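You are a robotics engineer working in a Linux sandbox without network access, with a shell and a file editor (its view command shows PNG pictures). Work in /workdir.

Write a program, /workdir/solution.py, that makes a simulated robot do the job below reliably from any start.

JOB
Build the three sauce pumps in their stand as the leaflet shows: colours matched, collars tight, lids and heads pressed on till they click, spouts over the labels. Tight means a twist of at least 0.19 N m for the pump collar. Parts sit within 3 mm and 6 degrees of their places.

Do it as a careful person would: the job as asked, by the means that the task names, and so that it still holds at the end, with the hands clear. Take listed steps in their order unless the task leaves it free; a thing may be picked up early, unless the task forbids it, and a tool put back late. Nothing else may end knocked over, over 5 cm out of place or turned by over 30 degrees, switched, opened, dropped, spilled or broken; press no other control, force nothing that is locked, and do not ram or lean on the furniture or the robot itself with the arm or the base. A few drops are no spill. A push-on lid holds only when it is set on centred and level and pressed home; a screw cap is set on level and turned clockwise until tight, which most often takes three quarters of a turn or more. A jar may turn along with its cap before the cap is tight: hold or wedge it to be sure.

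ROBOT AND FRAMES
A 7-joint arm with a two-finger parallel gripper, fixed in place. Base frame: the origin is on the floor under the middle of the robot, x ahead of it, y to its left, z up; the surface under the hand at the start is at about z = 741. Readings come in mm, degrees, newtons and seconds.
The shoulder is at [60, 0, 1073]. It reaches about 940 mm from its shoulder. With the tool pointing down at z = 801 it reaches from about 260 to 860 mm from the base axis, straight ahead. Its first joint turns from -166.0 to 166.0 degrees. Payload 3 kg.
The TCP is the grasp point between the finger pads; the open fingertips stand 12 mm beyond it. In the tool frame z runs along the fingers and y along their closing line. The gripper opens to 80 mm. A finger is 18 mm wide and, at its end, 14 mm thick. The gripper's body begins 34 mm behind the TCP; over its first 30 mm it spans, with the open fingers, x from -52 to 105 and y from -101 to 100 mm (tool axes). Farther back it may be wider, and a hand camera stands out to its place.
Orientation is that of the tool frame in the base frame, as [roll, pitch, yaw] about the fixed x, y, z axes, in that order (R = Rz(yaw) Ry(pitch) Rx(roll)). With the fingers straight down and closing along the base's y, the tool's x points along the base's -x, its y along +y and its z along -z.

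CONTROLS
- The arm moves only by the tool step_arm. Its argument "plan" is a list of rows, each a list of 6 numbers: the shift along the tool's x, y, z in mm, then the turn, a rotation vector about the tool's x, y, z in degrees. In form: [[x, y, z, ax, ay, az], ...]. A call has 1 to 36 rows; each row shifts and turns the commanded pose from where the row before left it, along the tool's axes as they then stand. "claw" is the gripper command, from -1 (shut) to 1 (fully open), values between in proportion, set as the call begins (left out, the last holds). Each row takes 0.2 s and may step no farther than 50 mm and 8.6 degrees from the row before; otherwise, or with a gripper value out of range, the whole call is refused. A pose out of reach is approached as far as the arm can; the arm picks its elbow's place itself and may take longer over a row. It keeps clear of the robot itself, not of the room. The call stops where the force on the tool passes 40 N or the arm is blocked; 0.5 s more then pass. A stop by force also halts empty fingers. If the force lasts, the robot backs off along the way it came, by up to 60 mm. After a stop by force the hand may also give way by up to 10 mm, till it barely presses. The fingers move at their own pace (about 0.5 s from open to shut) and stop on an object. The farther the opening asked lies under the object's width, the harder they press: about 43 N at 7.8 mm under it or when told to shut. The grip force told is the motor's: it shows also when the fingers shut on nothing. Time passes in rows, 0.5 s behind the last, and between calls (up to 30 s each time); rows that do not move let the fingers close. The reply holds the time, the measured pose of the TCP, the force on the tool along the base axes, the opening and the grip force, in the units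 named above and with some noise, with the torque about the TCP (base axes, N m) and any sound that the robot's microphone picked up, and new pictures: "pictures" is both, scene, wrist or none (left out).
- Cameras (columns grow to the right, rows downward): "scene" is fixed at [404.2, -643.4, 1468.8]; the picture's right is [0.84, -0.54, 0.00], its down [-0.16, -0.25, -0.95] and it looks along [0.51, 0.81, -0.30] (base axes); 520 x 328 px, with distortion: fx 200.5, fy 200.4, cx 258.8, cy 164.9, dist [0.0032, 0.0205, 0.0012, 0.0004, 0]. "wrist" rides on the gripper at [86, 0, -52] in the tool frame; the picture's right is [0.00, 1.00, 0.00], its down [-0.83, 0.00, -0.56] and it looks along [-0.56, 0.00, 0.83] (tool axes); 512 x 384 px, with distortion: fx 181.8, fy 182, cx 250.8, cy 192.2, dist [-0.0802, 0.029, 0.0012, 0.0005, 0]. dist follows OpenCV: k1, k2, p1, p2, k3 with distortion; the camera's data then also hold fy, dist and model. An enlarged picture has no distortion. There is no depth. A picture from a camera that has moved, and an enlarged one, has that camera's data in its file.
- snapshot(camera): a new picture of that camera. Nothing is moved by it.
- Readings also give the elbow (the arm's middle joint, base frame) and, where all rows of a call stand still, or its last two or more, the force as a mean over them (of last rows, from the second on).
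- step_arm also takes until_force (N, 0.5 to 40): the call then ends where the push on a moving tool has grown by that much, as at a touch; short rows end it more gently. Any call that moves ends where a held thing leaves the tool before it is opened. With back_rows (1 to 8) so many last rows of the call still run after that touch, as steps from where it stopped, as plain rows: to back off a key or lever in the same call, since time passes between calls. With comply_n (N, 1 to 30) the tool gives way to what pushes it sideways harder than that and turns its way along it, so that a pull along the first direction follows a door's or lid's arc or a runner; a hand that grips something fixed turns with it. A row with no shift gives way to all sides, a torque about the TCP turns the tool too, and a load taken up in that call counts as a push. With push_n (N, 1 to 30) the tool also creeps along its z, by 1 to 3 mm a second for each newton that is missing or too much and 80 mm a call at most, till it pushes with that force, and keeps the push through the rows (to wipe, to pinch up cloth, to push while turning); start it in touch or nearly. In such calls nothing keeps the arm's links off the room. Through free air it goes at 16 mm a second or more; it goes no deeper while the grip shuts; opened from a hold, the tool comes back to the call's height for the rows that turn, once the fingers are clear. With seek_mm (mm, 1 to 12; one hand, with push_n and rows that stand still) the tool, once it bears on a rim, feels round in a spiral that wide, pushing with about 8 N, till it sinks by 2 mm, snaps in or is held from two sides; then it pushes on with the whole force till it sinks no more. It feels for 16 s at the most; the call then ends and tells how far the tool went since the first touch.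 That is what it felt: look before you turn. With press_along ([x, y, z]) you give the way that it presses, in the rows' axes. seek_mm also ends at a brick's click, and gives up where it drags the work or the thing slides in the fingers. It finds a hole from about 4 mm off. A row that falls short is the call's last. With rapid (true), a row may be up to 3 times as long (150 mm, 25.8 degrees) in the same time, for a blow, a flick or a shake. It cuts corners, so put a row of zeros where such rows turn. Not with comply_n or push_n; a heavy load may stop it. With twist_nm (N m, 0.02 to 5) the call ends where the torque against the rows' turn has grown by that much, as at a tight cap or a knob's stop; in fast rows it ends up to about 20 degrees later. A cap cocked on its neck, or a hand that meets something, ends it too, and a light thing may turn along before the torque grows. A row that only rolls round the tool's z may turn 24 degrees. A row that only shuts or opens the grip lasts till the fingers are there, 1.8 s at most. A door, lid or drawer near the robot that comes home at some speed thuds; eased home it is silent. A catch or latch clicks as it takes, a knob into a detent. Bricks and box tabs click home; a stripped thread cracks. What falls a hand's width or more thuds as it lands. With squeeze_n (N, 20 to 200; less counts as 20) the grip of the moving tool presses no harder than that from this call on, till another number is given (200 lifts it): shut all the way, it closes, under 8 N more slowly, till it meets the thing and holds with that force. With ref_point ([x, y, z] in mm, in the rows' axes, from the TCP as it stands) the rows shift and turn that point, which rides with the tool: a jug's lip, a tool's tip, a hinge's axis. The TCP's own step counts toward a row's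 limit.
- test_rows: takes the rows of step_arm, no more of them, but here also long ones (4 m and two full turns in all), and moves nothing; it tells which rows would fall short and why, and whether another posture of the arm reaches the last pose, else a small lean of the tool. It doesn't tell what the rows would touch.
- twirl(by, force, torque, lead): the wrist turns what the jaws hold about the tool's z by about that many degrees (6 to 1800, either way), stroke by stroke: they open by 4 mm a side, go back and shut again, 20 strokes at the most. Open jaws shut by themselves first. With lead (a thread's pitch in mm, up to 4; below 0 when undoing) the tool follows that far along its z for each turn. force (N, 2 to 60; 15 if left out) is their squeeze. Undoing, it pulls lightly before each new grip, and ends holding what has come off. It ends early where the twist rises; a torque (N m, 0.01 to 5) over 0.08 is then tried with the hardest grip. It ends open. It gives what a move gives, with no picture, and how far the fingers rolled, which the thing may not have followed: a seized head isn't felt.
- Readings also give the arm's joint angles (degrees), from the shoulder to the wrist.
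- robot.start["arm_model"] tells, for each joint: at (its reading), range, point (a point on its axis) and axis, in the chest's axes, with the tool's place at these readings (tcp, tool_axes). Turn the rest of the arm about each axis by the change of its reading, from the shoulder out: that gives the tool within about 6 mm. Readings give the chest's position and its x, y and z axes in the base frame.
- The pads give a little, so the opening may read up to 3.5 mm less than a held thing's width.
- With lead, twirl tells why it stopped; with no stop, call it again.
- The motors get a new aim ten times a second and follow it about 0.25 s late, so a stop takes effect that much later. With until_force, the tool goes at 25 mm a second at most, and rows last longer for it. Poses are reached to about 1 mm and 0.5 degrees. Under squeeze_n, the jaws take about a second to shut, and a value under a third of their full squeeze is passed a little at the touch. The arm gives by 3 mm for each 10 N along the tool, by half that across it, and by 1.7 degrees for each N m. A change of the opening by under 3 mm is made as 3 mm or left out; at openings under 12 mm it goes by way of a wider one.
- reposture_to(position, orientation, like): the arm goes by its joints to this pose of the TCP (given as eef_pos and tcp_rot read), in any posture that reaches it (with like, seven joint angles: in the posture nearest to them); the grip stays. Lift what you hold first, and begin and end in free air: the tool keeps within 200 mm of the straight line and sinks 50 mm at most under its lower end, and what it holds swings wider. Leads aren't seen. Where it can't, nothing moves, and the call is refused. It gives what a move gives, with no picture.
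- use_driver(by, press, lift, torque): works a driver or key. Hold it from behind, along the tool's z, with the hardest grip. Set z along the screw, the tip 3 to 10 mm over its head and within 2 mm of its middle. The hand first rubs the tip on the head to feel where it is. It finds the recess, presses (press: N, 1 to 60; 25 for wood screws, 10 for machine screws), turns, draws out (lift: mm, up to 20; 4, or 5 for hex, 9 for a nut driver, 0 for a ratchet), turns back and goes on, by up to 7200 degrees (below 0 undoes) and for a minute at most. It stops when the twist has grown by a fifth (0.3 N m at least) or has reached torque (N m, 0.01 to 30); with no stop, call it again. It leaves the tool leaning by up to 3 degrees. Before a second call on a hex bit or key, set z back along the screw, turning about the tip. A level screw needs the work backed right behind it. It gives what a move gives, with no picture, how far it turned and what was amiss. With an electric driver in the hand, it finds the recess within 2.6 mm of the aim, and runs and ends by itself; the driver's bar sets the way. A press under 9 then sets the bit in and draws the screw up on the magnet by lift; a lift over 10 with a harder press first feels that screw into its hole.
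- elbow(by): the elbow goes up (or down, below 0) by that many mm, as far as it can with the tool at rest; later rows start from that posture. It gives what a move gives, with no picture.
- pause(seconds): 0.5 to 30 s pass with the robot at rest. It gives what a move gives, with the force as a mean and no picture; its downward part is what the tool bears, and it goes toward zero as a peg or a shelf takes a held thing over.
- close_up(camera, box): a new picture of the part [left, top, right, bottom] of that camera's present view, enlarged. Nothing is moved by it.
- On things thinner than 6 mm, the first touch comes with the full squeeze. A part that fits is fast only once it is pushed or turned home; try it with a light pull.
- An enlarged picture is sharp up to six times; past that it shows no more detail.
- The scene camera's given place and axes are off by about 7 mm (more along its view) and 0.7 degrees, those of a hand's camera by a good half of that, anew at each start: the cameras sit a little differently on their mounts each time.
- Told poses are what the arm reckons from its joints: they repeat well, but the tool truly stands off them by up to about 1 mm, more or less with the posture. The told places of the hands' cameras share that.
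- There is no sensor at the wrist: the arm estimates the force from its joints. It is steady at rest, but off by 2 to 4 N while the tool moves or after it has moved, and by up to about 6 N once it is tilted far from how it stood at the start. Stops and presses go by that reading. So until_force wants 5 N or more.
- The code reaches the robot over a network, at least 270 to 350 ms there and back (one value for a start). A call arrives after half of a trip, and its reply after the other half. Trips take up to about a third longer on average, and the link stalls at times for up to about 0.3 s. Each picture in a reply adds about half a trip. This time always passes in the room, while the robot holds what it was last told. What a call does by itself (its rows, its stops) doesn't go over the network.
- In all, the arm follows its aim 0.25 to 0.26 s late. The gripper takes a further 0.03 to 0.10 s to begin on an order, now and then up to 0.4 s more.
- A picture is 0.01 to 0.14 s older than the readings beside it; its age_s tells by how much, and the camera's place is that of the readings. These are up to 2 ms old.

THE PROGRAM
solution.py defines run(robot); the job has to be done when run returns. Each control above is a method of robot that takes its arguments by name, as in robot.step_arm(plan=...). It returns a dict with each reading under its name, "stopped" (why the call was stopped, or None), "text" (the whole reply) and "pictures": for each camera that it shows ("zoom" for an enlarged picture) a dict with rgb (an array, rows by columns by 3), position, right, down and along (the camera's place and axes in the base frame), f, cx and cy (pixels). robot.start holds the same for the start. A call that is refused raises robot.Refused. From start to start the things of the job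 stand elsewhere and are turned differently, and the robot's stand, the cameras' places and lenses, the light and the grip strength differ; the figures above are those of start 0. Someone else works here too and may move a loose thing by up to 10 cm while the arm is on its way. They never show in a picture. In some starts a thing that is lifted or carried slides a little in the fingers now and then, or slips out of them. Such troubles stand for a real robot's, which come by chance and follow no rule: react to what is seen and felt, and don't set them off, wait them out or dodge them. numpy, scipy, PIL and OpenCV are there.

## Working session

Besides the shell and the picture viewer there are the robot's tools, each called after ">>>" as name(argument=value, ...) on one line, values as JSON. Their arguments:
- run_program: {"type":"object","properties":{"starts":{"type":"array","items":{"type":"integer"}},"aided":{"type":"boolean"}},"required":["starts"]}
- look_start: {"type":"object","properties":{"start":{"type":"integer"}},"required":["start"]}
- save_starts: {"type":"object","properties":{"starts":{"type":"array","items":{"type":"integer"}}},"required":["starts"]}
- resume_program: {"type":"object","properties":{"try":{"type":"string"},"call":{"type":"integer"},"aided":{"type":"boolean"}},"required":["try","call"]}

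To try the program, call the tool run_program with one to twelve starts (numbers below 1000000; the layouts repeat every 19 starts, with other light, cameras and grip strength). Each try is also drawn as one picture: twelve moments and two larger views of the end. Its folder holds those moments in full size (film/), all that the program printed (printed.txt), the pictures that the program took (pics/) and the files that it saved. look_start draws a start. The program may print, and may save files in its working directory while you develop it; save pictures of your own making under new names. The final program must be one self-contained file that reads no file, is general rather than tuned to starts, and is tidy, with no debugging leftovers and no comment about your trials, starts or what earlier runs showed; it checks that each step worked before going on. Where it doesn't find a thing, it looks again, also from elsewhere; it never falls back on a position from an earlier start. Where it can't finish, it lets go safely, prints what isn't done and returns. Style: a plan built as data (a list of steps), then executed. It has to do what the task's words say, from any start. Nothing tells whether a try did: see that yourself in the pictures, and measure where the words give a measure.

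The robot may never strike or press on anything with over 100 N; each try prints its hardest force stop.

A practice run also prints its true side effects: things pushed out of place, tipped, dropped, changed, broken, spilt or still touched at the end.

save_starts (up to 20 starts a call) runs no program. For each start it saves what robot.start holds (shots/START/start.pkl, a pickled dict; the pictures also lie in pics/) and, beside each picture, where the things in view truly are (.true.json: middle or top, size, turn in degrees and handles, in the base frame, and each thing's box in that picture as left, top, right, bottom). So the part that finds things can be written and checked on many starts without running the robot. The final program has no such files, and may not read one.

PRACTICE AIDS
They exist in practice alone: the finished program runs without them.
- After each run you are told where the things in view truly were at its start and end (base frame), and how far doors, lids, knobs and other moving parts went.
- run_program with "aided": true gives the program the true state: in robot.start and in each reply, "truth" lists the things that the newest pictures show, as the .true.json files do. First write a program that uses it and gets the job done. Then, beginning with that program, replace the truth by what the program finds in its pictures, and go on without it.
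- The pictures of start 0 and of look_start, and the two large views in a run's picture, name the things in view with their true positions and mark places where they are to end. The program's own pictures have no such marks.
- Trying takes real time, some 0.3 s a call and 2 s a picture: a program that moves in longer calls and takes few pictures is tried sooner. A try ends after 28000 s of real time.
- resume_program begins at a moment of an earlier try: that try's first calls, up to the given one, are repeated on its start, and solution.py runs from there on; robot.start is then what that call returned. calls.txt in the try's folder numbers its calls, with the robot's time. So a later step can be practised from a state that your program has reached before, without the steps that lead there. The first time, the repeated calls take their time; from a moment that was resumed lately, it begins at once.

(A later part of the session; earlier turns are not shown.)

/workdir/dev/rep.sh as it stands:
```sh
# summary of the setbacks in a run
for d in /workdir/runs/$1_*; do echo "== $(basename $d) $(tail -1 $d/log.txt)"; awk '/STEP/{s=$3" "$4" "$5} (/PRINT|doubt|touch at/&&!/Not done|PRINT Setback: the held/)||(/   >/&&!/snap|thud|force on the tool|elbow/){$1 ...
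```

>>> run_program(starts=[121,131,250,269,204,233,255,3010], aided=false)

```text
start 121: the program ran to its end; ended at 814 s after 473 calls; force stops 0; side effects: none; picture: runs/037_start121/film.png
truly, at the start (base frame, mm): sauce stand middle [576.0, 378.0, 771.0], turned -45.0 degrees; tomato jar middle [263.0, 538.0, 795.0], turned -126.0 degrees; pump barrel middle [329.0, 240.0, 804.0], turned -175.0 degrees; pump plunger middle [561.0, 92.0, 800.0], turned -43.0 degrees; mustard jar middle [283.0, 743.0, 795.0], turned -25.0 degrees; pump barrel middle [471.0, 681.0, 804.0], turned -21.0 degrees; pump plunger middle [605.0, 51.0, 800.0], turned -43.0 degrees; barbecue jar middle [388.0, 568.0, 795.0], turned -42.0 degrees; pump barrel middle [337.0, 363.0, 804.0], turned 96.0 degrees; pump plunger middle [649.0, 10.0, 800.0], turned -43.0 degrees; tomato jar lid middle [682.0, 114.0, 760.0], turned 52.0 degrees; pump collar middle [619.0, 486.0, 760.0], turned 118.0 degrees; tomato pump head middle [332.0, 474.0, 758.0], turned 116.0 degrees; mustard jar lid middle [881.0, 330.0, 760.0], turned -82.0 degrees; pump collar middle [413.0, 338.0, 760.0], turned 17.0 degrees; mustard pump head middle [430.0, 184.0, 758.0], turned -126.0 degrees
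truly, at the end (base frame, mm): sauce stand middle [580.0, 380.0, 771.0], turned -44.0 degrees; tomato jar middle [501.0, 458.0, 801.0], turned 41.0 degrees; pump barrel middle [329.0, 240.0, 804.0], turned -175.0 degrees; mustard jar middle [579.0, 380.0, 801.0], turned -97.0 degrees; pump plunger middle [605.0, 51.0, 800.0], turned -43.0 degrees; barbecue jar middle [658.0, 304.0, 801.0], turned 63.0 degrees; pump plunger middle [501.0, 458.0, 866.0], turned 177.0 degrees; tomato jar lid middle [501.0, 458.0, 855.0], turned -95.0 degrees; pump collar middle [619.0, 486.0, 760.0], turned 118.0 degrees; tomato pump head middle [484.0, 441.0, 913.0], turned -45.0 degrees; mustard jar lid middle [881.0, 330.0, 760.0], turned -82.0 degrees; pump collar middle [658.0, 304.0, 868.0], turned 176.0 degrees; mustard pump head middle [430.0, 184.0, 758.0], turned -126.0 degrees; barbecue jar lid middle [658.0, 304.0, 855.0], turned -152.0 degrees; pump collar middle [501.0, 458.0, 868.0], turned -70.0 degrees; barbecue pump head middle [642.0, 288.0, 913.0], turned -44.0 degrees

start 131: the program ran to its end; ended at 987 s after 596 calls; force stops 0; side effects: none; picture: runs/037_start131/film.png
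truly, at the start (base frame, mm): sauce stand middle [356.0, 464.0, 755.0], turned -40.0 degrees; tomato jar middle [15.0, 659.0, 779.0], turned 32.0 degrees; pump barrel middle [133.0, 529.0, 788.0], turned 43.0 degrees; pump plunger middle [373.0, 178.0, 784.0], turned -39.0 degrees; mustard jar middle [143.0, 636.0, 779.0], turned -41.0 degrees; pump barrel middle [171.0, 355.0, 788.0], turned 114.0 degrees; pump plunger middle [420.0, 140.0, 784.0], turned -39.0 degrees; barbecue jar middle [226.0, 730.0, 779.0], turned 161.0 degrees; pump barrel middle [426.0, 262.0, 788.0], turned 150.0 degrees; pump plunger middle [466.0, 103.0, 784.0], turned -39.0 degrees; tomato jar lid middle [536.0, 213.0, 744.0], turned -36.0 degrees; pump collar middle [237.0, 266.0, 744.0], turned 23.0 degrees; tomato pump head middle [245.0, 403.0, 743.0], turned 135.0 degrees; mustard jar lid middle [694.0, 426.0, 744.0], turned 74.0 degrees; pump collar middle [523.0, 325.0, 744.0], turned -133.0 degrees; mustard pump head middle [287.0, 155.0, 743.0], turned 36.0 degrees
truly, at the end (base frame, mm): sauce stand middle [357.0, 465.0, 755.0], turned -40.0 degrees; tomato jar middle [272.0, 537.0, 785.0], turned -174.0 degrees; pump plunger middle [439.0, 395.0, 850.0], turned 133.0 degrees; mustard jar middle [356.0, 465.0, 785.0], turned 150.0 degrees; pump plunger middle [356.0, 466.0, 850.0], turned -175.0 degrees; barbecue jar middle [440.0, 395.0, 785.0], turned -94.0 degrees; pump barrel middle [440.0, 396.0, 804.0], turned -38.0 degrees; pump plunger middle [272.0, 537.0, 850.0], turned -158.0 degrees; tomato jar lid middle [272.0, 537.0, 839.0], turned -168.0 degrees; pump collar middle [272.0, 537.0, 852.0], turned -144.0 degrees; tomato pump head middle [257.0, 519.0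, 897.0], turned -39.0 degrees; mustard jar lid middle [356.0, 465.0, 839.0], turned -96.0 degrees; pump collar middle [356.0, 465.0, 852.0], turned -2.0 degrees; mustard pump head middle [342.0, 448.0, 899.0], turned -39.0 degrees; barbecue jar lid middle [440.0, 395.0, 839.0], turned 137.0 degrees; pump collar middle [440.0, 395.0, 852.0], turned -106.0 degrees
The three pumps are built.

start 250: the program ran to its end; ended at 1770 s after 890 calls; force stops 0; side effects: none; picture: runs/037_start250/film.png
truly, at the start (base frame, mm): sauce stand middle [584.0, 621.0, 773.0], turned 125.0 degrees; tomato jar middle [200.0, 915.0, 797.0], turned -73.0 degrees; pump barrel middle [200.0, 692.0, 812.0], turned -49.0 degrees; pump plunger middle [516.0, 342.0, 802.0], turned -47.0 degrees; mustard jar middle [349.0, 675.0, 797.0], turned -156.0 degrees; pump barrel middle [130.0, 740.0, 806.0], turned 124.0 degrees; pump plunger middle [557.0, 299.0, 802.0], turned -47.0 degrees; barbecue jar middle [391.0, 826.0, 797.0], turned 26.0 degrees; pump barrel middle [183.0, 783.0, 806.0], turned 160.0 degrees; pump plunger middle [598.0, 255.0, 802.0], turned -47.0 degrees; tomato jar lid middle [697.0, 312.0, 762.0], turned -31.0 degrees; pump collar middle [593.0, 371.0, 762.0], turned -52.0 degrees; tomato pump head middle [439.0, 432.0, 760.0], turned 127.0 degrees; mustard jar lid middle [769.0, 439.0, 762.0], turned -76.0 degrees; pump collar middle [437.0, 550.0, 762.0], turned 142.0 degrees; mustard pump head middle [459.0, 283.0, 760.0], turned 18.0 degrees
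truly, at the end (base frame, mm): sauce stand middle [564.0, 582.0, 773.0], turned 136.0 degrees; tomato jar middle [200.0, 915.0, 797.0], turned -73.0 degrees; pump plunger middle [563.0, 584.0, 868.0], turned 147.0 degrees; mustard jar middle [564.0, 583.0, 803.0], turned -1.0 degrees; pump barrel middle [130.0, 740.0, 806.0], turned 124.0 degrees; pump plunger middle [546.0, 285.0, 802.0], turned -57.0 degrees; barbecue jar middle [484.0, 659.0, 803.0], turned -166.0 degrees; pump plunger middle [484.0, 659.0, 868.0], turned 128.0 degrees; tomato jar lid middle [697.0, 312.0, 762.0], turned -31.0 degrees; tomato pump head middle [439.0, 432.0, 760.0], turned 127.0 degrees; mustard jar lid middle [564.0, 583.0, 857.0], turned 54.0 degrees; pump collar middle [484.0, 659.0, 870.0], turned -32.0 degrees; mustard pump head middle [580.0, 601.0, 915.0], turned 136.0 degrees; barbecue jar lid middle [484.0, 659.0, 857.0], turned 170.0 degrees; pump collar middle [564.0, 583.0, 870.0], turned 79.0 degrees; barbecue pump head middle [500.0, 676.0, 915.0], turned 136.0 degrees

start 269: the program ran to its end; ended at 960 s after 587 calls; force stops 0; side effects: none; picture: runs/037_start269/film.png
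truly, at the start (base frame, mm): sauce stand middle [443.0, 631.0, 756.0], turned 125.0 degrees; tomato jar middle [59.0, 925.0, 780.0], turned -73.0 degrees; pump barrel middle [59.0, 702.0, 795.0], turned -49.0 degrees; pump plunger middle [375.0, 353.0, 785.0], turned -47.0 degrees; mustard jar middle [208.0, 685.0, 780.0], turned -156.0 degrees; pump barrel middle [-11.0, 750.0, 789.0], turned 124.0 degrees; pump plunger middle [416.0, 309.0, 785.0], turned -47.0 degrees; barbecue jar middle [250.0, 836.0, 780.0], turned 26.0 degrees; pump barrel middle [42.0, 794.0, 789.0], turned 160.0 degrees; pump plunger middle [457.0, 265.0, 785.0], turned -47.0 degrees; tomato jar lid middle [556.0, 322.0, 745.0], turned -31.0 degrees; pump collar middle [452.0, 381.0, 745.0], turned -52.0 degrees; tomato pump head middle [298.0, 442.0, 743.0], turned 127.0 degrees; mustard jar lid middle [628.0, 449.0, 745.0], turned -76.0 degrees; pump collar middle [296.0, 560.0, 745.0], turned 142.0 degrees; mustard pump head middle [318.0, 293.0, 743.0], turned 18.0 degrees
truly, at the end (base frame, mm): sauce stand middle [443.0, 631.0, 756.0], turned 125.0 degrees; tomato jar middle [506.0, 541.0, 786.0], turned -22.0 degrees; pump plunger middle [380.0, 723.0, 851.0], turned 145.0 degrees; mustard jar middle [442.0, 632.0, 786.0], turned -14.0 degrees; pump barrel middle [380.0, 723.0, 805.0], turned -90.0 degrees; pump plunger middle [442.0, 631.0, 851.0], turned -170.0 degrees; barbecue jar middle [380.0, 722.0, 786.0], turned -94.0 degrees; pump plunger middle [505.0, 541.0, 851.0], turned 173.0 degrees; tomato jar lid middle [506.0, 541.0, 840.0], turned 154.0 degrees; pump collar middle [506.0, 541.0, 853.0], turned 139.0 degrees; tomato pump head middle [524.0, 554.0, 898.0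], turned 125.0 degrees; mustard jar lid middle [442.0, 632.0, 840.0], turned 141.0 degrees; pump collar middle [380.0, 722.0, 853.0], turned -51.0 degrees; mustard pump head middle [461.0, 645.0, 898.0], turned 126.0 degrees; barbecue jar lid middle [380.0, 722.0, 840.0], turned -179.0 degrees; pump collar middle [442.0, 632.0, 853.0], turned 56.0 degrees
The three pumps are built.

start 204: the program ran to its end; ended at 970 s after 593 calls; force stops 0; side effects: none; picture: runs/037_start204/film.png
truly, at the start (base frame, mm): sauce stand middle [602.0, 110.0, 769.0], turned -87.0 degrees; tomato jar middle [588.0, 564.0, 793.0], turned -144.0 degrees; pump barrel middle [458.0, 490.0, 802.0], turned -103.0 degrees; pump plunger middle [439.0, -76.0, 798.0], turned -84.0 degrees; mustard jar middle [446.0, 584.0, 793.0], turned 42.0 degrees; pump barrel middle [331.0, 345.0, 802.0], turned -46.0 degrees; pump plunger middle [445.0, -136.0, 798.0], turned -84.0 degrees; barbecue jar middle [595.0, 382.0, 793.0], turned -12.0 degrees; pump barrel middle [752.0, 360.0, 802.0], turned 114.0 degrees; pump plunger middle [452.0, -195.0, 798.0], turned -84.0 degrees; tomato jar lid middle [457.0, -353.0, 758.0], turned -173.0 degrees; pump collar middle [749.0, 93.0, 758.0], turned -3.0 degrees; tomato pump head middle [478.0, 153.0, 757.0], turned -125.0 degrees; mustard jar lid middle [638.0, -167.0, 758.0], turned 172.0 degrees; pump collar middle [745.0, 181.0, 758.0], turned 111.0 degrees; mustard pump head middle [381.0, -173.0, 757.0], turned 5.0 degrees
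truly, at the end (base frame, mm): sauce stand middle [603.0, 110.0, 769.0], turned -87.0 degrees; tomato jar middle [597.0, 221.0, 799.0], turned 9.0 degrees; pump plunger middle [609.0, 1.0, 864.0], turned 107.0 degrees; mustard jar middle [604.0, 111.0, 799.0], turned -155.0 degrees; pump plunger middle [604.0, 111.0, 864.0], turned 161.0 degrees; barbecue jar middle [610.0, 1.0, 799.0], turned 96.0 degrees; pump plunger middle [597.0, 221.0, 864.0], turned 151.0 degrees; tomato jar lid middle [597.0, 221.0, 853.0], turned 70.0 degrees; pump collar middle [604.0, 111.0, 866.0], turned 42.0 degrees; tomato pump head middle [574.0, 219.0, 911.0], turned -86.0 degrees; mustard jar lid middle [604.0, 111.0, 853.0], turned 35.0 degrees; pump collar middle [597.0, 221.0, 866.0], turned 171.0 degrees; mustard pump head middle [581.0, 109.0, 911.0], turned -87.0 degrees; barbecue jar lid middle [610.0, 1.0, 853.0], turned 70.0 degrees; pump collar middle [610.0, 1.0, 866.0], turned 61.0 degrees; barbecue pump head middle [586.0, 0.0, 912.0], turned -87.0 degrees
The three pumps are built.

start 233: the program ran to its end; ended at 976 s after 591 calls; force stops 0; side effects: none; picture: runs/037_start233/film.png
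truly, at the start (base frame, mm): sauce stand middle [696.0, -32.0, 771.0], turned -97.0 degrees; tomato jar middle [702.0, 374.0, 795.0], turned 93.0 degrees; pump barrel middle [607.0, 403.0, 804.0], turned -98.0 degrees; pump plunger middle [454.0, -193.0, 800.0], turned -87.0 degrees; mustard jar middle [603.0, 133.0, 795.0], turned -17.0 degrees; pump barrel middle [442.0, 67.0, 804.0], turned -6.0 degrees; pump plunger middle [457.0, -253.0, 800.0], turned -87.0 degrees; barbecue jar middle [833.0, 273.0, 795.0], turned -79.0 degrees; pump barrel middle [447.0, 140.0, 804.0], turned -144.0 degrees; pump plunger middle [460.0, -312.0, 800.0], turned -87.0 degrees; tomato jar lid middle [562.0, -272.0, 760.0], turned -2.0 degrees; pump collar middle [818.0, -99.0, 760.0], turned 21.0 degrees; tomato pump head middle [574.0, -13.0, 758.0], turned -123.0 degrees; mustard jar lid middle [722.0, -290.0, 760.0], turned -139.0 degrees; pump collar middle [849.0, 121.0, 760.0], turned 163.0 degrees; mustard pump head middle [427.0, -419.0, 758.0], turned 74.0 degrees
truly, at the end (base frame, mm): sauce stand middle [696.0, -32.0, 771.0], turned -97.0 degrees; tomato jar middle [710.0, 79.0, 801.0], turned -117.0 degrees; pump plunger middle [683.0, -142.0, 866.0], turned 86.0 degrees; mustard jar middle [698.0, -31.0, 801.0], turned -171.0 degrees; pump plunger middle [697.0, -31.0, 866.0], turned 118.0 degrees; barbecue jar middle [683.0, -142.0, 801.0], turned 101.0 degrees; pump plunger middle [710.0, 79.0, 866.0], turned 124.0 degrees; tomato jar lid middle [710.0, 79.0, 855.0], turned 133.0 degrees; pump collar middle [698.0, -31.0, 868.0], turned 86.0 degrees; tomato pump head middle [687.0, 82.0, 913.0], turned -97.0 degrees; mustard jar lid middle [698.0,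 -31.0, 855.0], turned 65.0 degrees; pump collar middle [683.0, -142.0, 868.0], turned -60.0 degrees; mustard pump head middle [674.0, -28.0, 913.0], turned -97.0 degrees; barbecue jar lid middle [683.0, -142.0, 855.0], turned -173.0 degrees; pump collar middle [710.0, 79.0, 868.0], turned 174.0 degrees; barbecue pump head middle [660.0, -139.0, 913.0], turned -97.0 degrees
The three pumps are built.

start 255: the program ran to its end; ended at 956 s after 587 calls; force stops 1, the hardest at 40 N; side effects: none; picture: runs/037_start255/film.png
truly, at the start (base frame, mm): sauce stand middle [466.0, 503.0, 756.0], turned -39.0 degrees; tomato jar middle [106.0, 760.0, 780.0], turned 18.0 degrees; pump barrel middle [349.0, 413.0, 789.0], turned 178.0 degrees; pump plunger middle [508.0, 199.0, 785.0], turned -55.0 degrees; mustard jar middle [160.0, 628.0, 780.0], turned -39.0 degrees; pump barrel middle [449.0, 712.0, 789.0], turned -60.0 degrees; pump plunger middle [542.0, 149.0, 785.0], turned -55.0 degrees; barbecue jar middle [253.0, 683.0, 780.0], turned -52.0 degrees; pump barrel middle [337.0, 807.0, 789.0], turned -150.0 degrees; pump plunger middle [576.0, 100.0, 785.0], turned -55.0 degrees; tomato jar lid middle [638.0, 246.0, 745.0], turned -46.0 degrees; pump collar middle [556.0, 579.0, 745.0], turned 26.0 degrees; tomato pump head middle [267.0, 349.0, 744.0], turned 68.0 degrees; mustard jar lid middle [757.0, 430.0, 745.0], turned -22.0 degrees; pump collar middle [538.0, 317.0, 745.0], turned -33.0 degrees; mustard pump head middle [442.0, 285.0, 744.0], turned 150.0 degrees
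truly, at the end (base frame, mm): sauce stand middle [466.0, 503.0, 756.0], turned -39.0 degrees; tomato jar middle [381.0, 574.0, 786.0], turned 176.0 degrees; pump plunger middle [551.0, 435.0, 851.0], turned 117.0 degrees; mustard jar middle [466.0, 505.0, 786.0], turned 145.0 degrees; pump barrel middle [551.0, 435.0, 805.0], turned 85.0 degrees; pump plunger middle [466.0, 505.0, 851.0], turned 138.0 degrees; barbecue jar middle [552.0, 435.0, 786.0], turned 47.0 degrees; pump plunger middle [380.0, 573.0, 851.0], turned 172.0 degrees; tomato jar lid middle [381.0, 574.0, 840.0], turned 172.0 degrees; pump collar middle [552.0, 435.0, 853.0], turned 43.0 degrees; tomato pump head middle [366.0, 555.0, 899.0], turned -39.0 degrees; mustard jar lid middle [466.0, 505.0, 840.0], turned 175.0 degrees; pump collar middle [466.0, 505.0, 853.0], turned 171.0 degrees; mustard pump head middle [452.0, 486.0, 898.0], turned -39.0 degrees; barbecue jar lid middle [552.0, 435.0, 840.0], turned -125.0 degrees; pump collar middle [381.0, 574.0, 853.0], turned 1.0 degrees
The three pumps are built.

start 3010: the program ran to its end; ended at 984 s after 588 calls; force stops 0; side effects: none; picture: runs/037_start3010/film.png
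truly, at the start (base frame, mm): sauce stand middle [473.0, 432.0, 763.0], turned -39.0 degrees; tomato jar middle [113.0, 690.0, 787.0], turned 18.0 degrees; pump barrel middle [356.0, 343.0, 797.0], turned 178.0 degrees; pump plunger middle [515.0, 128.0, 792.0], turned -55.0 degrees; mustard jar middle [167.0, 558.0, 787.0], turned -39.0 degrees; pump barrel middle [456.0, 641.0, 797.0], turned -60.0 degrees; pump plunger middle [550.0, 79.0, 792.0], turned -55.0 degrees; barbecue jar middle [260.0, 613.0, 787.0], turned -52.0 degrees; pump barrel middle [344.0, 737.0, 797.0], turned -150.0 degrees; pump plunger middle [584.0, 30.0, 792.0], turned -55.0 degrees; tomato jar lid middle [646.0, 175.0, 752.0], turned -46.0 degrees; pump collar middle [563.0, 508.0, 752.0], turned 26.0 degrees; tomato pump head middle [274.0, 279.0, 751.0], turned 68.0 degrees; mustard jar lid middle [764.0, 360.0, 752.0], turned -22.0 degrees; pump collar middle [545.0, 247.0, 752.0], turned -33.0 degrees; mustard pump head middle [449.0, 214.0, 751.0], turned 150.0 degrees
truly, at the end (base frame, mm): sauce stand middle [474.0, 433.0, 763.0], turned -39.0 degrees; tomato jar middle [389.0, 504.0, 793.0], turned 164.0 degrees; pump barrel middle [558.0, 364.0, 812.0], turned -13.0 degrees; pump plunger middle [557.0, 364.0, 858.0], turned 134.0 degrees; mustard jar middle [474.0, 434.0, 793.0], turned 158.0 degrees; pump plunger middle [474.0, 435.0, 858.0], turned -118.0 degrees; barbecue jar middle [558.0, 364.0, 793.0], turned 53.0 degrees; pump plunger middle [390.0, 503.0, 858.0], turned 157.0 degrees; tomato jar lid middle [389.0, 504.0, 847.0], turned 159.0 degrees; pump collar middle [558.0, 364.0, 860.0], turned 50.0 degrees; tomato pump head middle [375.0, 485.0, 905.0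], turned -39.0 degrees; mustard jar lid middle [474.0, 434.0, 847.0], turned -97.0 degrees; pump collar middle [474.0, 434.0, 860.0], turned -103.0 degrees; mustard pump head middle [459.0, 417.0, 905.0], turned -40.0 degrees; barbecue jar lid middle [558.0, 364.0, 847.0], turned -120.0 degrees; pump collar middle [389.0, 504.0, 860.0], turned -2.0 degrees
The three pumps are built.
```

```bash
cd /workdir/dev; rm -rf src_032; cp -r src src_032; sh rep.sh 032 150 9 | grep -v "pumps are built" | sed 's/END real.*//'; grep -h "draw\| now " ../runs/032_*/log.txt | cut -c1-150
```

```text
== 032_* tail: cannot open '/workdir/runs/032_*/log.txt' for reading: No such file or directory
awk: fatal: cannot open file `/workdir/runs/032_*/log.txt' for reading: No such file or directory
grep: ../runs/032_*/log.txt: No such file or directory
```

```bash
cd /workdir/dev; ls; ls src; wc -l src/*; sh rep.sh 037 150 9; grep -h "draw\| now " ../runs/037_*/log.txt | head -50
```

```text
cases.py
dbg.py
e1.py
e2.py
e3.py
e4.py
e5.py
e6.py
e7.py
e8.py
ed.py
fake.py
hand.py
lay.py
lib0.py
look.py
marg.py
mc.py
meas.py
mk.sh
off.py
p.py
par.sh
pr.py
q.py
rep.sh
rep2.sh
rng.py
show.py
src
src_021
src_025
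src_026
src_027
src_029
src_030
src_032
stands.py
step.sh
t1.py
t10.py
t11.py
t12.py
t13.py
t14.py
t15.py
t16.py
t17.py
t18.py
t19.py
t2.py
t20.py
t21.py
t22.py
t23.py
t24.py
t25.py
t26.py
t27.py
t28.py
t3.py
t30.py
t31.py
t4.py
t5.py
t6.py
t7.py
t8.py
t9.py
variants.py
10_base.py
20_shapes.py
30_view.py
40_search.py
50_arm.py
60_plan.py
70_scout.py
80_build.py
95_dbg.py
96_fault.py
    83 src/10_base.py
   219 src/20_shapes.py
   187 src/30_view.py
   357 src/40_search.py
   229 src/50_arm.py
   394 src/60_plan.py
   247 src/70_scout.py
   386 src/80_build.py
    48 src/95_dbg.py
    26 src/96_fault.py
  2176 total
== 037_start121  473 END real 1220.21 cpu 58.62
      1   [install mustard lid] > step_arm ['the forearm leant on something, up to 45 N', 'hardest press of base, trunk or arm so far: 45 N', 'stopped in row 
      1   [install mustard lid] PRINT Setback: stopped in row 9: the arm was blocked (forearm on something outside); the commanded pose is now the measured on
      1   [install mustard lid] > step_arm ['the forearm leant on something, up to 6 N', 'hardest press of base, trunk or arm so far: 45 N'] 0.00
      2   [install mustard lid] > step_arm ['hardest press of base, trunk or arm so far: 45 N'] 0.00
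      1   [install mustard lid] > step_arm ['the forearm leant on something, up to 26 N', 'hardest press of base, trunk or arm so far: 45 N', 'stopped in row 
      1   [install mustard lid] PRINT Setback: stopped in row 7: the arm was blocked (forearm on something outside); the commanded pose is now the measured on
      1   [install mustard lid] > step_arm ['the forearm leant on something, up to 5 N', 'hardest press of base, trunk or arm so far: 45 N'] 0.00
      2   [install mustard lid] > step_arm ['hardest press of base, trunk or arm so far: 45 N'] 0.00
      1   [install mustard lid] > step_arm ['the forearm leant on something, up to 46 N', 'hardest press of base, trunk or arm so far: 45 N', 'stopped in row 
== 037_start131  596 END real 1675.01 cpu 56.20
      1   [aim_spout barbecue head] PRINT The three pumps are built.
== 037_start204  593 END real 1656.35 cpu 59.57
      1   [aim_spout barbecue head] PRINT The three pumps are built.
== 037_start233  591 END real 1626.97 cpu 61.77
      1   [aim_spout barbecue head] PRINT The three pumps are built.
== 037_start250  890 END real 2103.68 cpu 232.24
      1   [install mustard jar] doubt mustard jar [348.4 675.7 749.2] [333.4 669.4 749.2] 0.96
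      3   [install tomato jar] PRINT Setback: the tomato jar doesn't stay in place
      1   [install tomato jar] touch at pick 9.86
      1   [install tomato jar] PRINT Setback: a finger met something at the tomato jar
      1   [install tomato jar] PRINT Setback: there is no room to grip the tomato jar
      1   [install tomato jar] touch at pick 12.29
      1   [install tomato jar] PRINT Setback: a finger met something at the tomato jar
      1   [install tomato jar] PRINT Setback: there is no room to grip the tomato jar
      1   [install tomato jar] touch at pick 11.86
== 037_start255  587 END real 1615.03 cpu 67.09
      1   [aim_spout barbecue head] PRINT The three pumps are built.
== 037_start269  587 END real 1629.39 cpu 59.05
      1   [aim_spout barbecue head] PRINT The three pumps are built.
== 037_start3010  588 END real 1649.76 cpu 68.11
      1   [aim_spout barbecue head] PRINT The three pumps are built.
 137    > step_arm ['the forearm leant on something, up to 45 N', 'hardest press of base, trunk or arm so far: 45 N', 'stopped in row 9: the arm was blocked (forearm on something outside); the commanded pose is now the measured o'] 0.00
 137 PRINT Setback: stopped in row 9: the arm was blocked (forearm on something outside); the commanded pose is now the measured one
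 141    > step_arm ['the forearm leant on something, up to 26 N', 'hardest press of base, trunk or arm so far: 45 N', 'stopped in row 7: the arm was blocked (forearm on something outside); the commanded pose is now the measured o'] 0.00
 141 PRINT Setback: stopped in row 7: the arm was blocked (forearm on something outside); the commanded pose is now the measured one
 145    > step_arm ['the forearm leant on something, up to 46 N', 'hardest press of base, trunk or arm so far: 45 N', 'stopped in row 9: the arm was blocked (forearm on something outside); the commanded pose is now the measured o'] 0.00
 145 PRINT Setback: stopped in row 9: the arm was blocked (forearm on something outside); the commanded pose is now the measured one
 149    > step_arm ['the forearm leant on something, up to 23 N', 'hardest press of base, trunk or arm so far: 45 N', 'stopped in row 7: the arm was blocked (forearm on something outside); the commanded pose is now the measured o'] 0.00
 149 PRINT Setback: stopped in row 7: the arm was blocked (forearm on something outside); the commanded pose is now the measured one
 153    > step_arm ['the forearm leant on something, up to 46 N', 'hardest press of base, trunk or arm so far: 45 N', 'stopped in row 9: the arm was blocked (forearm on something outside); the commanded pose is now the measured o'] 0.00
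 153 PRINT Setback: stopped in row 9: the arm was blocked (forearm on something outside); the commanded pose is now the measured one
 157    > step_arm ['the forearm leant on something, up to 46 N', 'hardest press of base, trunk or arm so far: 45 N', 'stopped in row 9: the arm was blocked (forearm on something outside); the commanded pose is now the measured o'] 0.00
 157 PRINT Setback: stopped in row 9: the arm was blocked (forearm on something outside); the commanded pose is now the measured one
 161    > step_arm ['the forearm leant on something, up to 45 N', 'hardest press of base, trunk or arm so far: 45 N', 'stopped in row 9: the arm was blocked (forearm on something outside); the commanded pose is now the measured o'] 0.00
 161 PRINT Setback: stopped in row 9: the arm was blocked (forearm on something outside); the commanded pose is now the measured one
 165    > step_arm ['the forearm leant on something, up to 43 N', 'hardest press of base, trunk or arm so far: 45 N', 'stopped in row 8: the arm was blocked (forearm on something outside); the commanded pose is now the measured o'] 0.00
 165 PRINT Setback: stopped in row 8: the arm was blocked (forearm on something outside); the commanded pose is now the measured one
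 170    > step_arm ['the forearm leant on something, up to 47 N', 'hardest press of base, trunk or arm so far: 45 N', 'stopped in row 9: the arm was blocked (forearm on something outside); the commanded pose is now the measured o'] 0.00
 170 PRINT Setback: stopped in row 9: the arm was blocked (forearm on something outside); the commanded pose is now the measured one
 174    > step_arm ['the forearm leant on something, up to 45 N', 'hardest press of base, trunk or arm so far: 45 N', 'stopped in row 10: the arm was blocked (forearm on something outside); the commanded pose is now the measured '] 0.00
 174 PRINT Setback: stopped in row 10: the arm was blocked (forearm on something outside); the commanded pose is now the measured one
 178    > step_arm ['the forearm leant on something, up to 43 N', 'hardest press of base, trunk or arm so far: 45 N', 'stopped in row 9: the arm was blocked (forearm on something outside); the commanded pose is now the measured o'] 0.00
 178 PRINT Setback: stopped in row 9: the arm was blocked (forearm on something outside); the commanded pose is now the measured one
 182    > step_arm ['the forearm leant on something, up to 45 N', 'hardest press of base, trunk or arm so far: 45 N', 'stopped in row 9: the arm was blocked (forearm on something outside); the commanded pose is now the measured o'] 0.00
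 182 PRINT Setback: stopped in row 9: the arm was blocked (forearm on something outside); the commanded pose is now the measured one
  54 STEP draw_near stand barbecue
  93 draw [-0.5 -1.4 -4.0] [1.3 3.6 -0.7] [827.7 57.1 801.8 180.0 0.0 -12.0] [-38.8 -59.9 -0.0]
  94 drawn [-40.3 -60.1 -3.3] [4.0 7.1 -2.5]
  97 now 0.78 [768.2 49.1] [562.9 580.9 749.2] 136.30
  97 STEP draw_near stand tomato
 518 draw [1.0 0.0 1.6] [0.7 0.9 2.5] [873.3 22.2 772.2 181.1 0.7 -36.0] [-52.8 -70.8 -0.0]
 519 drawn [-51.5 -71.4 -0.4] [3.1 0.5 -0.3]
 523 now 0.75 [844.6 21.0] [848.3 303.4 749.2] 0.00
```

```bash
cd /workdir/dev; cat src/10_base.py src/50_arm.py
```

```text
"""Builds the three sauce pumps in their stand.

Every part is a turned shape whose outline is fitted to the wrist camera's pictures: on the
table before it is gripped, in the hand before it is put in, and in its seat afterwards.
Lengths are in mm, angles in degrees; a pose is a 4 x 4 matrix in the base frame.
"""
import copy
import itertools
from collections import deque, namedtuple
from contextlib import suppress

import cv2
import numpy as np
from scipy.spatial import cKDTree
from scipy.spatial.transform import Rotation

SAUCES = ("tomato", "mustard", "barbecue")
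X, Y, Z = 0, 1, 2
UP = np.array([0.0, 0.0, 1.0])
TABLE_ABOUT = 741.0


# ---------------------------------------------------------------- poses

def pose(shift=(0, 0, 0), turn=(0, 0, 0)):
    """The pose with this origin, turned by this rotation vector."""
    matrix = np.eye(4)
    matrix[:3, :3] = cv2.Rodrigues(np.radians(np.array(turn, float)))[0]
    matrix[:3, 3] = shift
    return matrix


def inverse(matrix):
    return np.linalg.inv(matrix)


def apply(matrix, points):
    return np.asarray(points) @ matrix[:3, :3].T + matrix[:3, 3]


def turn_of(matrix):
    return Rotation.from_matrix(matrix[:3, :3]).as_rotvec(degrees=True)


def length(vectors):
    return np.linalg.norm(vectors, axis=-1)


def unit(vectors):
    return vectors / np.maximum(length(vectors), 1e-9)[..., None]


def bearing(vector):
    return np.degrees(np.arctan2(vector[1], vector[0]))


def heading(angle):
    return np.array([np.cos(np.radians(angle)), np.sin(np.radians(angle)), 0.0])


RING = np.array([heading(angle) for angle in range(0, 360, 30)])


def wrap(angle):
    return (angle + 180) % 360 - 180


def tilt_of(matrix):
    return np.degrees(np.arccos(np.clip(matrix[2, 2], -1, 1)))


def raised(matrix, height):
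    return pose(height * UP) @ matrix


def turned_about(point, turn):
    return pose(point, turn) @ pose(-np.asarray(point))


def lattice(*axes):
    return np.stack(np.meshgrid(*axes, indexing="ij"), -1).reshape(-1, len(axes)).astype(float)


# ---------------------------------------------------------------- the arm

DOWN = np.diag([-1.0, 1.0, -1.0, 1.0])
WRIST_RANGE = (-105, 195)
STRETCH_RANGE = (205, 711)
UPPER_ARM, FOREARM, LEAST_BEND = 327, 393, -22
THREAD_PITCH = 3.0
MOST_TWIST = 0.65


class Setback(Exception):
    """Something did not go as meant; the step may be tried again."""


def aimed(point, yaw, pitch=0.0, roll=0.0):
    """The tool at a point, fingers down and camera looking toward yaw; pitch leans the fingers that way."""
    return pose(point, yaw * UP) @ pose(turn=(0, -pitch, 0)) @ pose(turn=(roll, 0, 0)) @ DOWN


def leaning(start, end):
    """The smallest turn, as a rotation vector, that takes one direction to another."""
    axis = np.cross(start, end)
    return unit(axis) * np.degrees(np.arctan2(length(axis), np.dot(start, end)))


def claw_for(gap):
    return float(gap) / 40 - 1


class Arm:
    """The robot's controls in terms of poses: aim is the commanded pose, tool the measured one, and grip
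    that of the held part in the tool frame. The twists read with open fingers tell that reading's zero."""

    def __init__(self, robot):
        self.robot, self.lens, self.clicked = robot, Lens(), False
        self.held, self.grip, self.idle_twists = None, np.eye(4), deque(maxlen=14)
        self.note(robot.start)
        self.aim = self.tool
        chest = np.array(robot.start["chest axes"], float)
        self.shoulder = np.array(robot.start["chest position"]) + robot.start["arm_model"]["point"][1] @ chest
        self.wide = View(robot.snapshot(camera="wrist")["pictures"]["wrist"], self.tool, self.gap, self.lens)
        self.lens.balance([self.wide])

    def note(self, reply):
        self.tool = pose(reply["eef_pos"])
        self.tool[:3, :3] = Rotation.from_euler("xyz", reply["tcp_rot"], degrees=True).as_matrix()
        self.gap, self.joints = reply["finger_gap"], reply["joint angles"]
        self.force, self.torque = np.array(reply["ft_force"]), np.array(reply["ft_torque"])
        if reply["gripper_force"] < 5:
            self.idle_twists.append(self.torque[2])
        heard = " ".join(line for line in reply["text"].splitlines() if line.startswith("heard"))
        self.clicked |= "snap" in heard or "click" in heard
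        if self.held:
            self.held.pose = self.tool @ self.grip
        return reply

    def view_of(self, picture):
        """The view in a picture; the camera's told place tells where the tool has come to rest."""
        self.tool = camera_of(picture) @ inverse(self.wide.told) @ self.wide.tool
        if self.held:
            self.held.pose = self.tool @ self.grip
        return View(picture, self.tool, self.gap, self.lens)

    def look(self):
        return self.view_of(self.robot.snapshot(camera="wrist")["pictures"]["wrist"])

    def close_up(self, points, margin=10):
        """An enlarged view of these points."""
        pixels = self.wide.pixels(apply(self.wide.tool @ inverse(self.tool), points))
        size = self.wide.size
        low, high = np.clip([pixels.min(0) - margin, pixels.max(0) + margin], 0, size)
        half = size / 2 * np.clip(((high - low) / size).max(), 1 / 6, 1)
        middle = np.clip((low + high) / 2, half, size - half)
        reply = self.robot.close_up(camera="wrist", box=[*map(float, middle - half), *map(float, middle + half)])
        return self.view_of(reply["pictures"]["zoom"])

    def polar(self, tool):
        """A pose as the arm meets it: distance, bearing, height, the wrist's turn and the lean."""
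        offset = tool[:3, 3] - self.shoulder
        local = pose(turn=-bearing(offset) * UP) @ tool
        lean = leaning(-UP, local[:3, 2])
        wrist = wrap(bearing(-(pose(turn=-lean) @ local)[:, 0]) - 45) + 45
        return np.array([length(offset[:2]), bearing(offset), tool[2, 3], wrist, *lean[:2]])

    def from_polar(self, distance, angle, height, wrist=0.0, lean_x=0.0, lean_y=0.0):
        point = self.shoulder * [1, 1, 0] + distance * heading(angle) + height * UP
        return pose(point, angle * UP) @ pose(turn=(lean_x, lean_y, 0)) @ aimed((0, 0, 0), wrist)

    def stretch(self, tool):
        """The distance from the shoulder to the wrist at this pose."""
        shoulder = apply(inverse(tool), self.shoulder)
        return np.hypot(shoulder[2] + 207, length(shoulder[:2]) - 88)

    def bend(self, tool):
        """By how much the tool points down more steeply than the forearm at this pose."""
        wrist = apply(tool, 88 * heading(bearing(apply(inverse(tool), self.shoulder))) - 207 * UP) - self.shoulder
        outward, stretch = heading(bearing(wrist)), length(wrist)
        forearm = np.arccos(np.clip((FOREARM ** 2 + stretch ** 2 - UPPER_ARM ** 2) / (2 * FOREARM * stretch), -1, 1))
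        slope, aim = (bearing([way @ outward, -way[2]]) for way in (wrist, tool[:3, Z]))
        return aim - slope - np.degrees(forearm) - 12

    def reaches(self, tool):
        return (STRETCH_RANGE[0] <= self.stretch(tool) <= STRETCH_RANGE[1] and self.bend(tool) > LEAST_BEND
                and WRIST_RANGE[0] <= self.polar(tool)[3] <= WRIST_RANGE[1])

    def within_reach(self, tool):
        """This pose, shifted toward the base or away from it as far as the arm needs."""
        outward = heading(bearing(tool[:3, 3] - self.shoulder))
        for _ in range(4):
            stretch = self.stretch(tool)
            tool = pose(outward * (np.clip(stretch, STRETCH_RANGE[0] + 5, STRETCH_RANGE[1] - 2) - stretch)) @ tool
        return tool

    def skirting(self, poses):
        """These poses, with more between them where the straight way leads too close to the shoulder."""
        for here, goal in zip([self.aim, *poses], poses):
            shift, turn = (goal - here)[:3, 3], turn_of(inverse(here) @ goal)
            for share in np.linspace(0, 1, int(length(shift) / 25) + 2)[1:-1]:
                between = pose(share * shift) @ here @ pose(turn=share * turn)
                if self.stretch(between) < STRETCH_RANGE[0]:
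                    yield self.within_reach(between)
            yield goal

    def send(self, rows, **options):
        for start in range(0, len(rows), 36):
            reply = self.note(self.robot.step_arm(plan=np.array(rows[start:start + 36], float).tolist(), **options))
            if reply["stopped"]:
                break
        return reply["stopped"]

    def follow(self, poses, stride=48.0, swing=8.4, **options):
        """Runs straight from pose to pose; returns why it stopped early, or None."""
        rows, here = [], self.aim
        for goal in self.skirting(poses):
            shift, turn = (goal - here)[:3, 3], turn_of(inverse(here) @ goal)
            count = int(max(length(shift) / stride, length(turn) / swing)) + 1
            rows += [[*(shift / count) @ (here @ pose(turn=turn * index / count))[:3, :3], *(turn / count)]
                     for index in range(count)]
            here = goal
        stopped = self.send(np.round(rows, 5), **options)
        self.aim = self.tool if stopped else here
        return stopped

    def settle(self, trust):
        """In free air the tool stands at its aim, so the readings correct the reckoning of it."""
        error = inverse(self.aim) @ self.tool
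        if length(error[:3, 3]) > 3 or length(turn_of(error)) > 1.5:
            trust = 1.0
        self.aim = self.aim @ pose(trust * error[:3, 3], trust * turn_of(error))
        return length(error[:3, 3]) + length(turn_of(error))

    def move(self, *poses, **options):
        """Moves through free air."""
        stopped = self.follow(poses, **options)
        if stopped:
            raise Setback(stopped)
        if self.settle(0.3) > 8:
            raise Setback("the arm fell short of its aim")

    def feel(self, goal, force=7.0, stride=5.0):
        """Moves slowly toward a pose and tells whether it met something on the way."""
        way = unit((goal - self.aim)[:3, 3])
        stopped = self.follow([goal], stride=stride, until_force=force)
        if stopped and "force" not in stopped:
            raise Setback(stopped)
        if stopped:
            self.aim = pose(way * ((self.tool - goal)[:3, 3] @ way)) @ goal
        elif length((self.tool - goal)[:3, 3]) > 5 + 0.4 * force:
            raise Setback("the arm fell short of its aim")
        return bool(stopped)

    def creep(self, goal):
        """Comes down slowly to a pose in free air, and so reaches it exactly."""
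        if not self.feel(raised(goal, 2)):
            self.settle(1.0)
            self.feel(goal)

    def bear_down(self, force):
        """Presses down on what the fingers hold with about this force, and keeps pressing."""
        for _ in range(3 * bool(force)):
            self.follow([raised(self.aim, (self.force[2] - force) / 2.4)], stride=3)

    def twist(self, angles, force):
        """Turns what the fingers hold clockwise by these angles, bearing down on it with this force;
        gives the mean twist (N m) over the last of them."""
        twists = []
        self.bear_down(force)
        for angle in angles:
            sink = (force - self.force[2]) / 5 + THREAD_PITCH * angle / 360 if force else 0
            stopped = self.follow([self.aim @ pose(sink * UP, angle * UP)], swing=23.5, twist_nm=MOST_TWIST)
            if stopped:
                log("twist stopped", stopped[:60])  #DBG
                return MOST_TWIST * ("torque" in stopped)
            twists.append(self.torque[2] - np.mean(self.idle_twists))
        log("twist", self.tool[2, 3], self.force, np.array(twists), np.mean(self.idle_twists), np.mean(twists[-8:]))  #DBG
        return np.mean(twists[-8:])

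    def ease(self):
        """Takes the load off what the tool presses on."""
        for _ in range(2):
            if length((self.tool - self.aim)[:3, 3]) > 1.5:
                self.follow([self.tool], stride=5)

    def roll(self, angle):
        """Turns briskly about the tool's own axis in free air."""
        self.move(*(self.aim @ pose(turn=share * angle * UP) for share in (0.5, 1)), swing=23.5)

    def set_gap(self, gap, **options):
        self.send([[0] * 6], claw=claw_for(gap), **options)

    def shut(self, gently):
        """Shuts the fingers; if gently, they first meet the thing slowly and with their least force."""
        if gently:
            self.set_gap(0, squeeze_n=20)
        self.set_gap(0, **{"squeeze_n": 200} if gently else {})

    def loose_gap(self):
        """The opening that frees what the fingers hold."""
        return np.clip(self.gap + 16, 28, 80)

    def holds_something(self):
        return self.gap > 1.5

    def straighten(self):
        """Brings the elbow back on top once it has wandered to a side."""
        if abs(self.joints[2]) > 25:
            self.note(self.robot.elbow(by=200))
```

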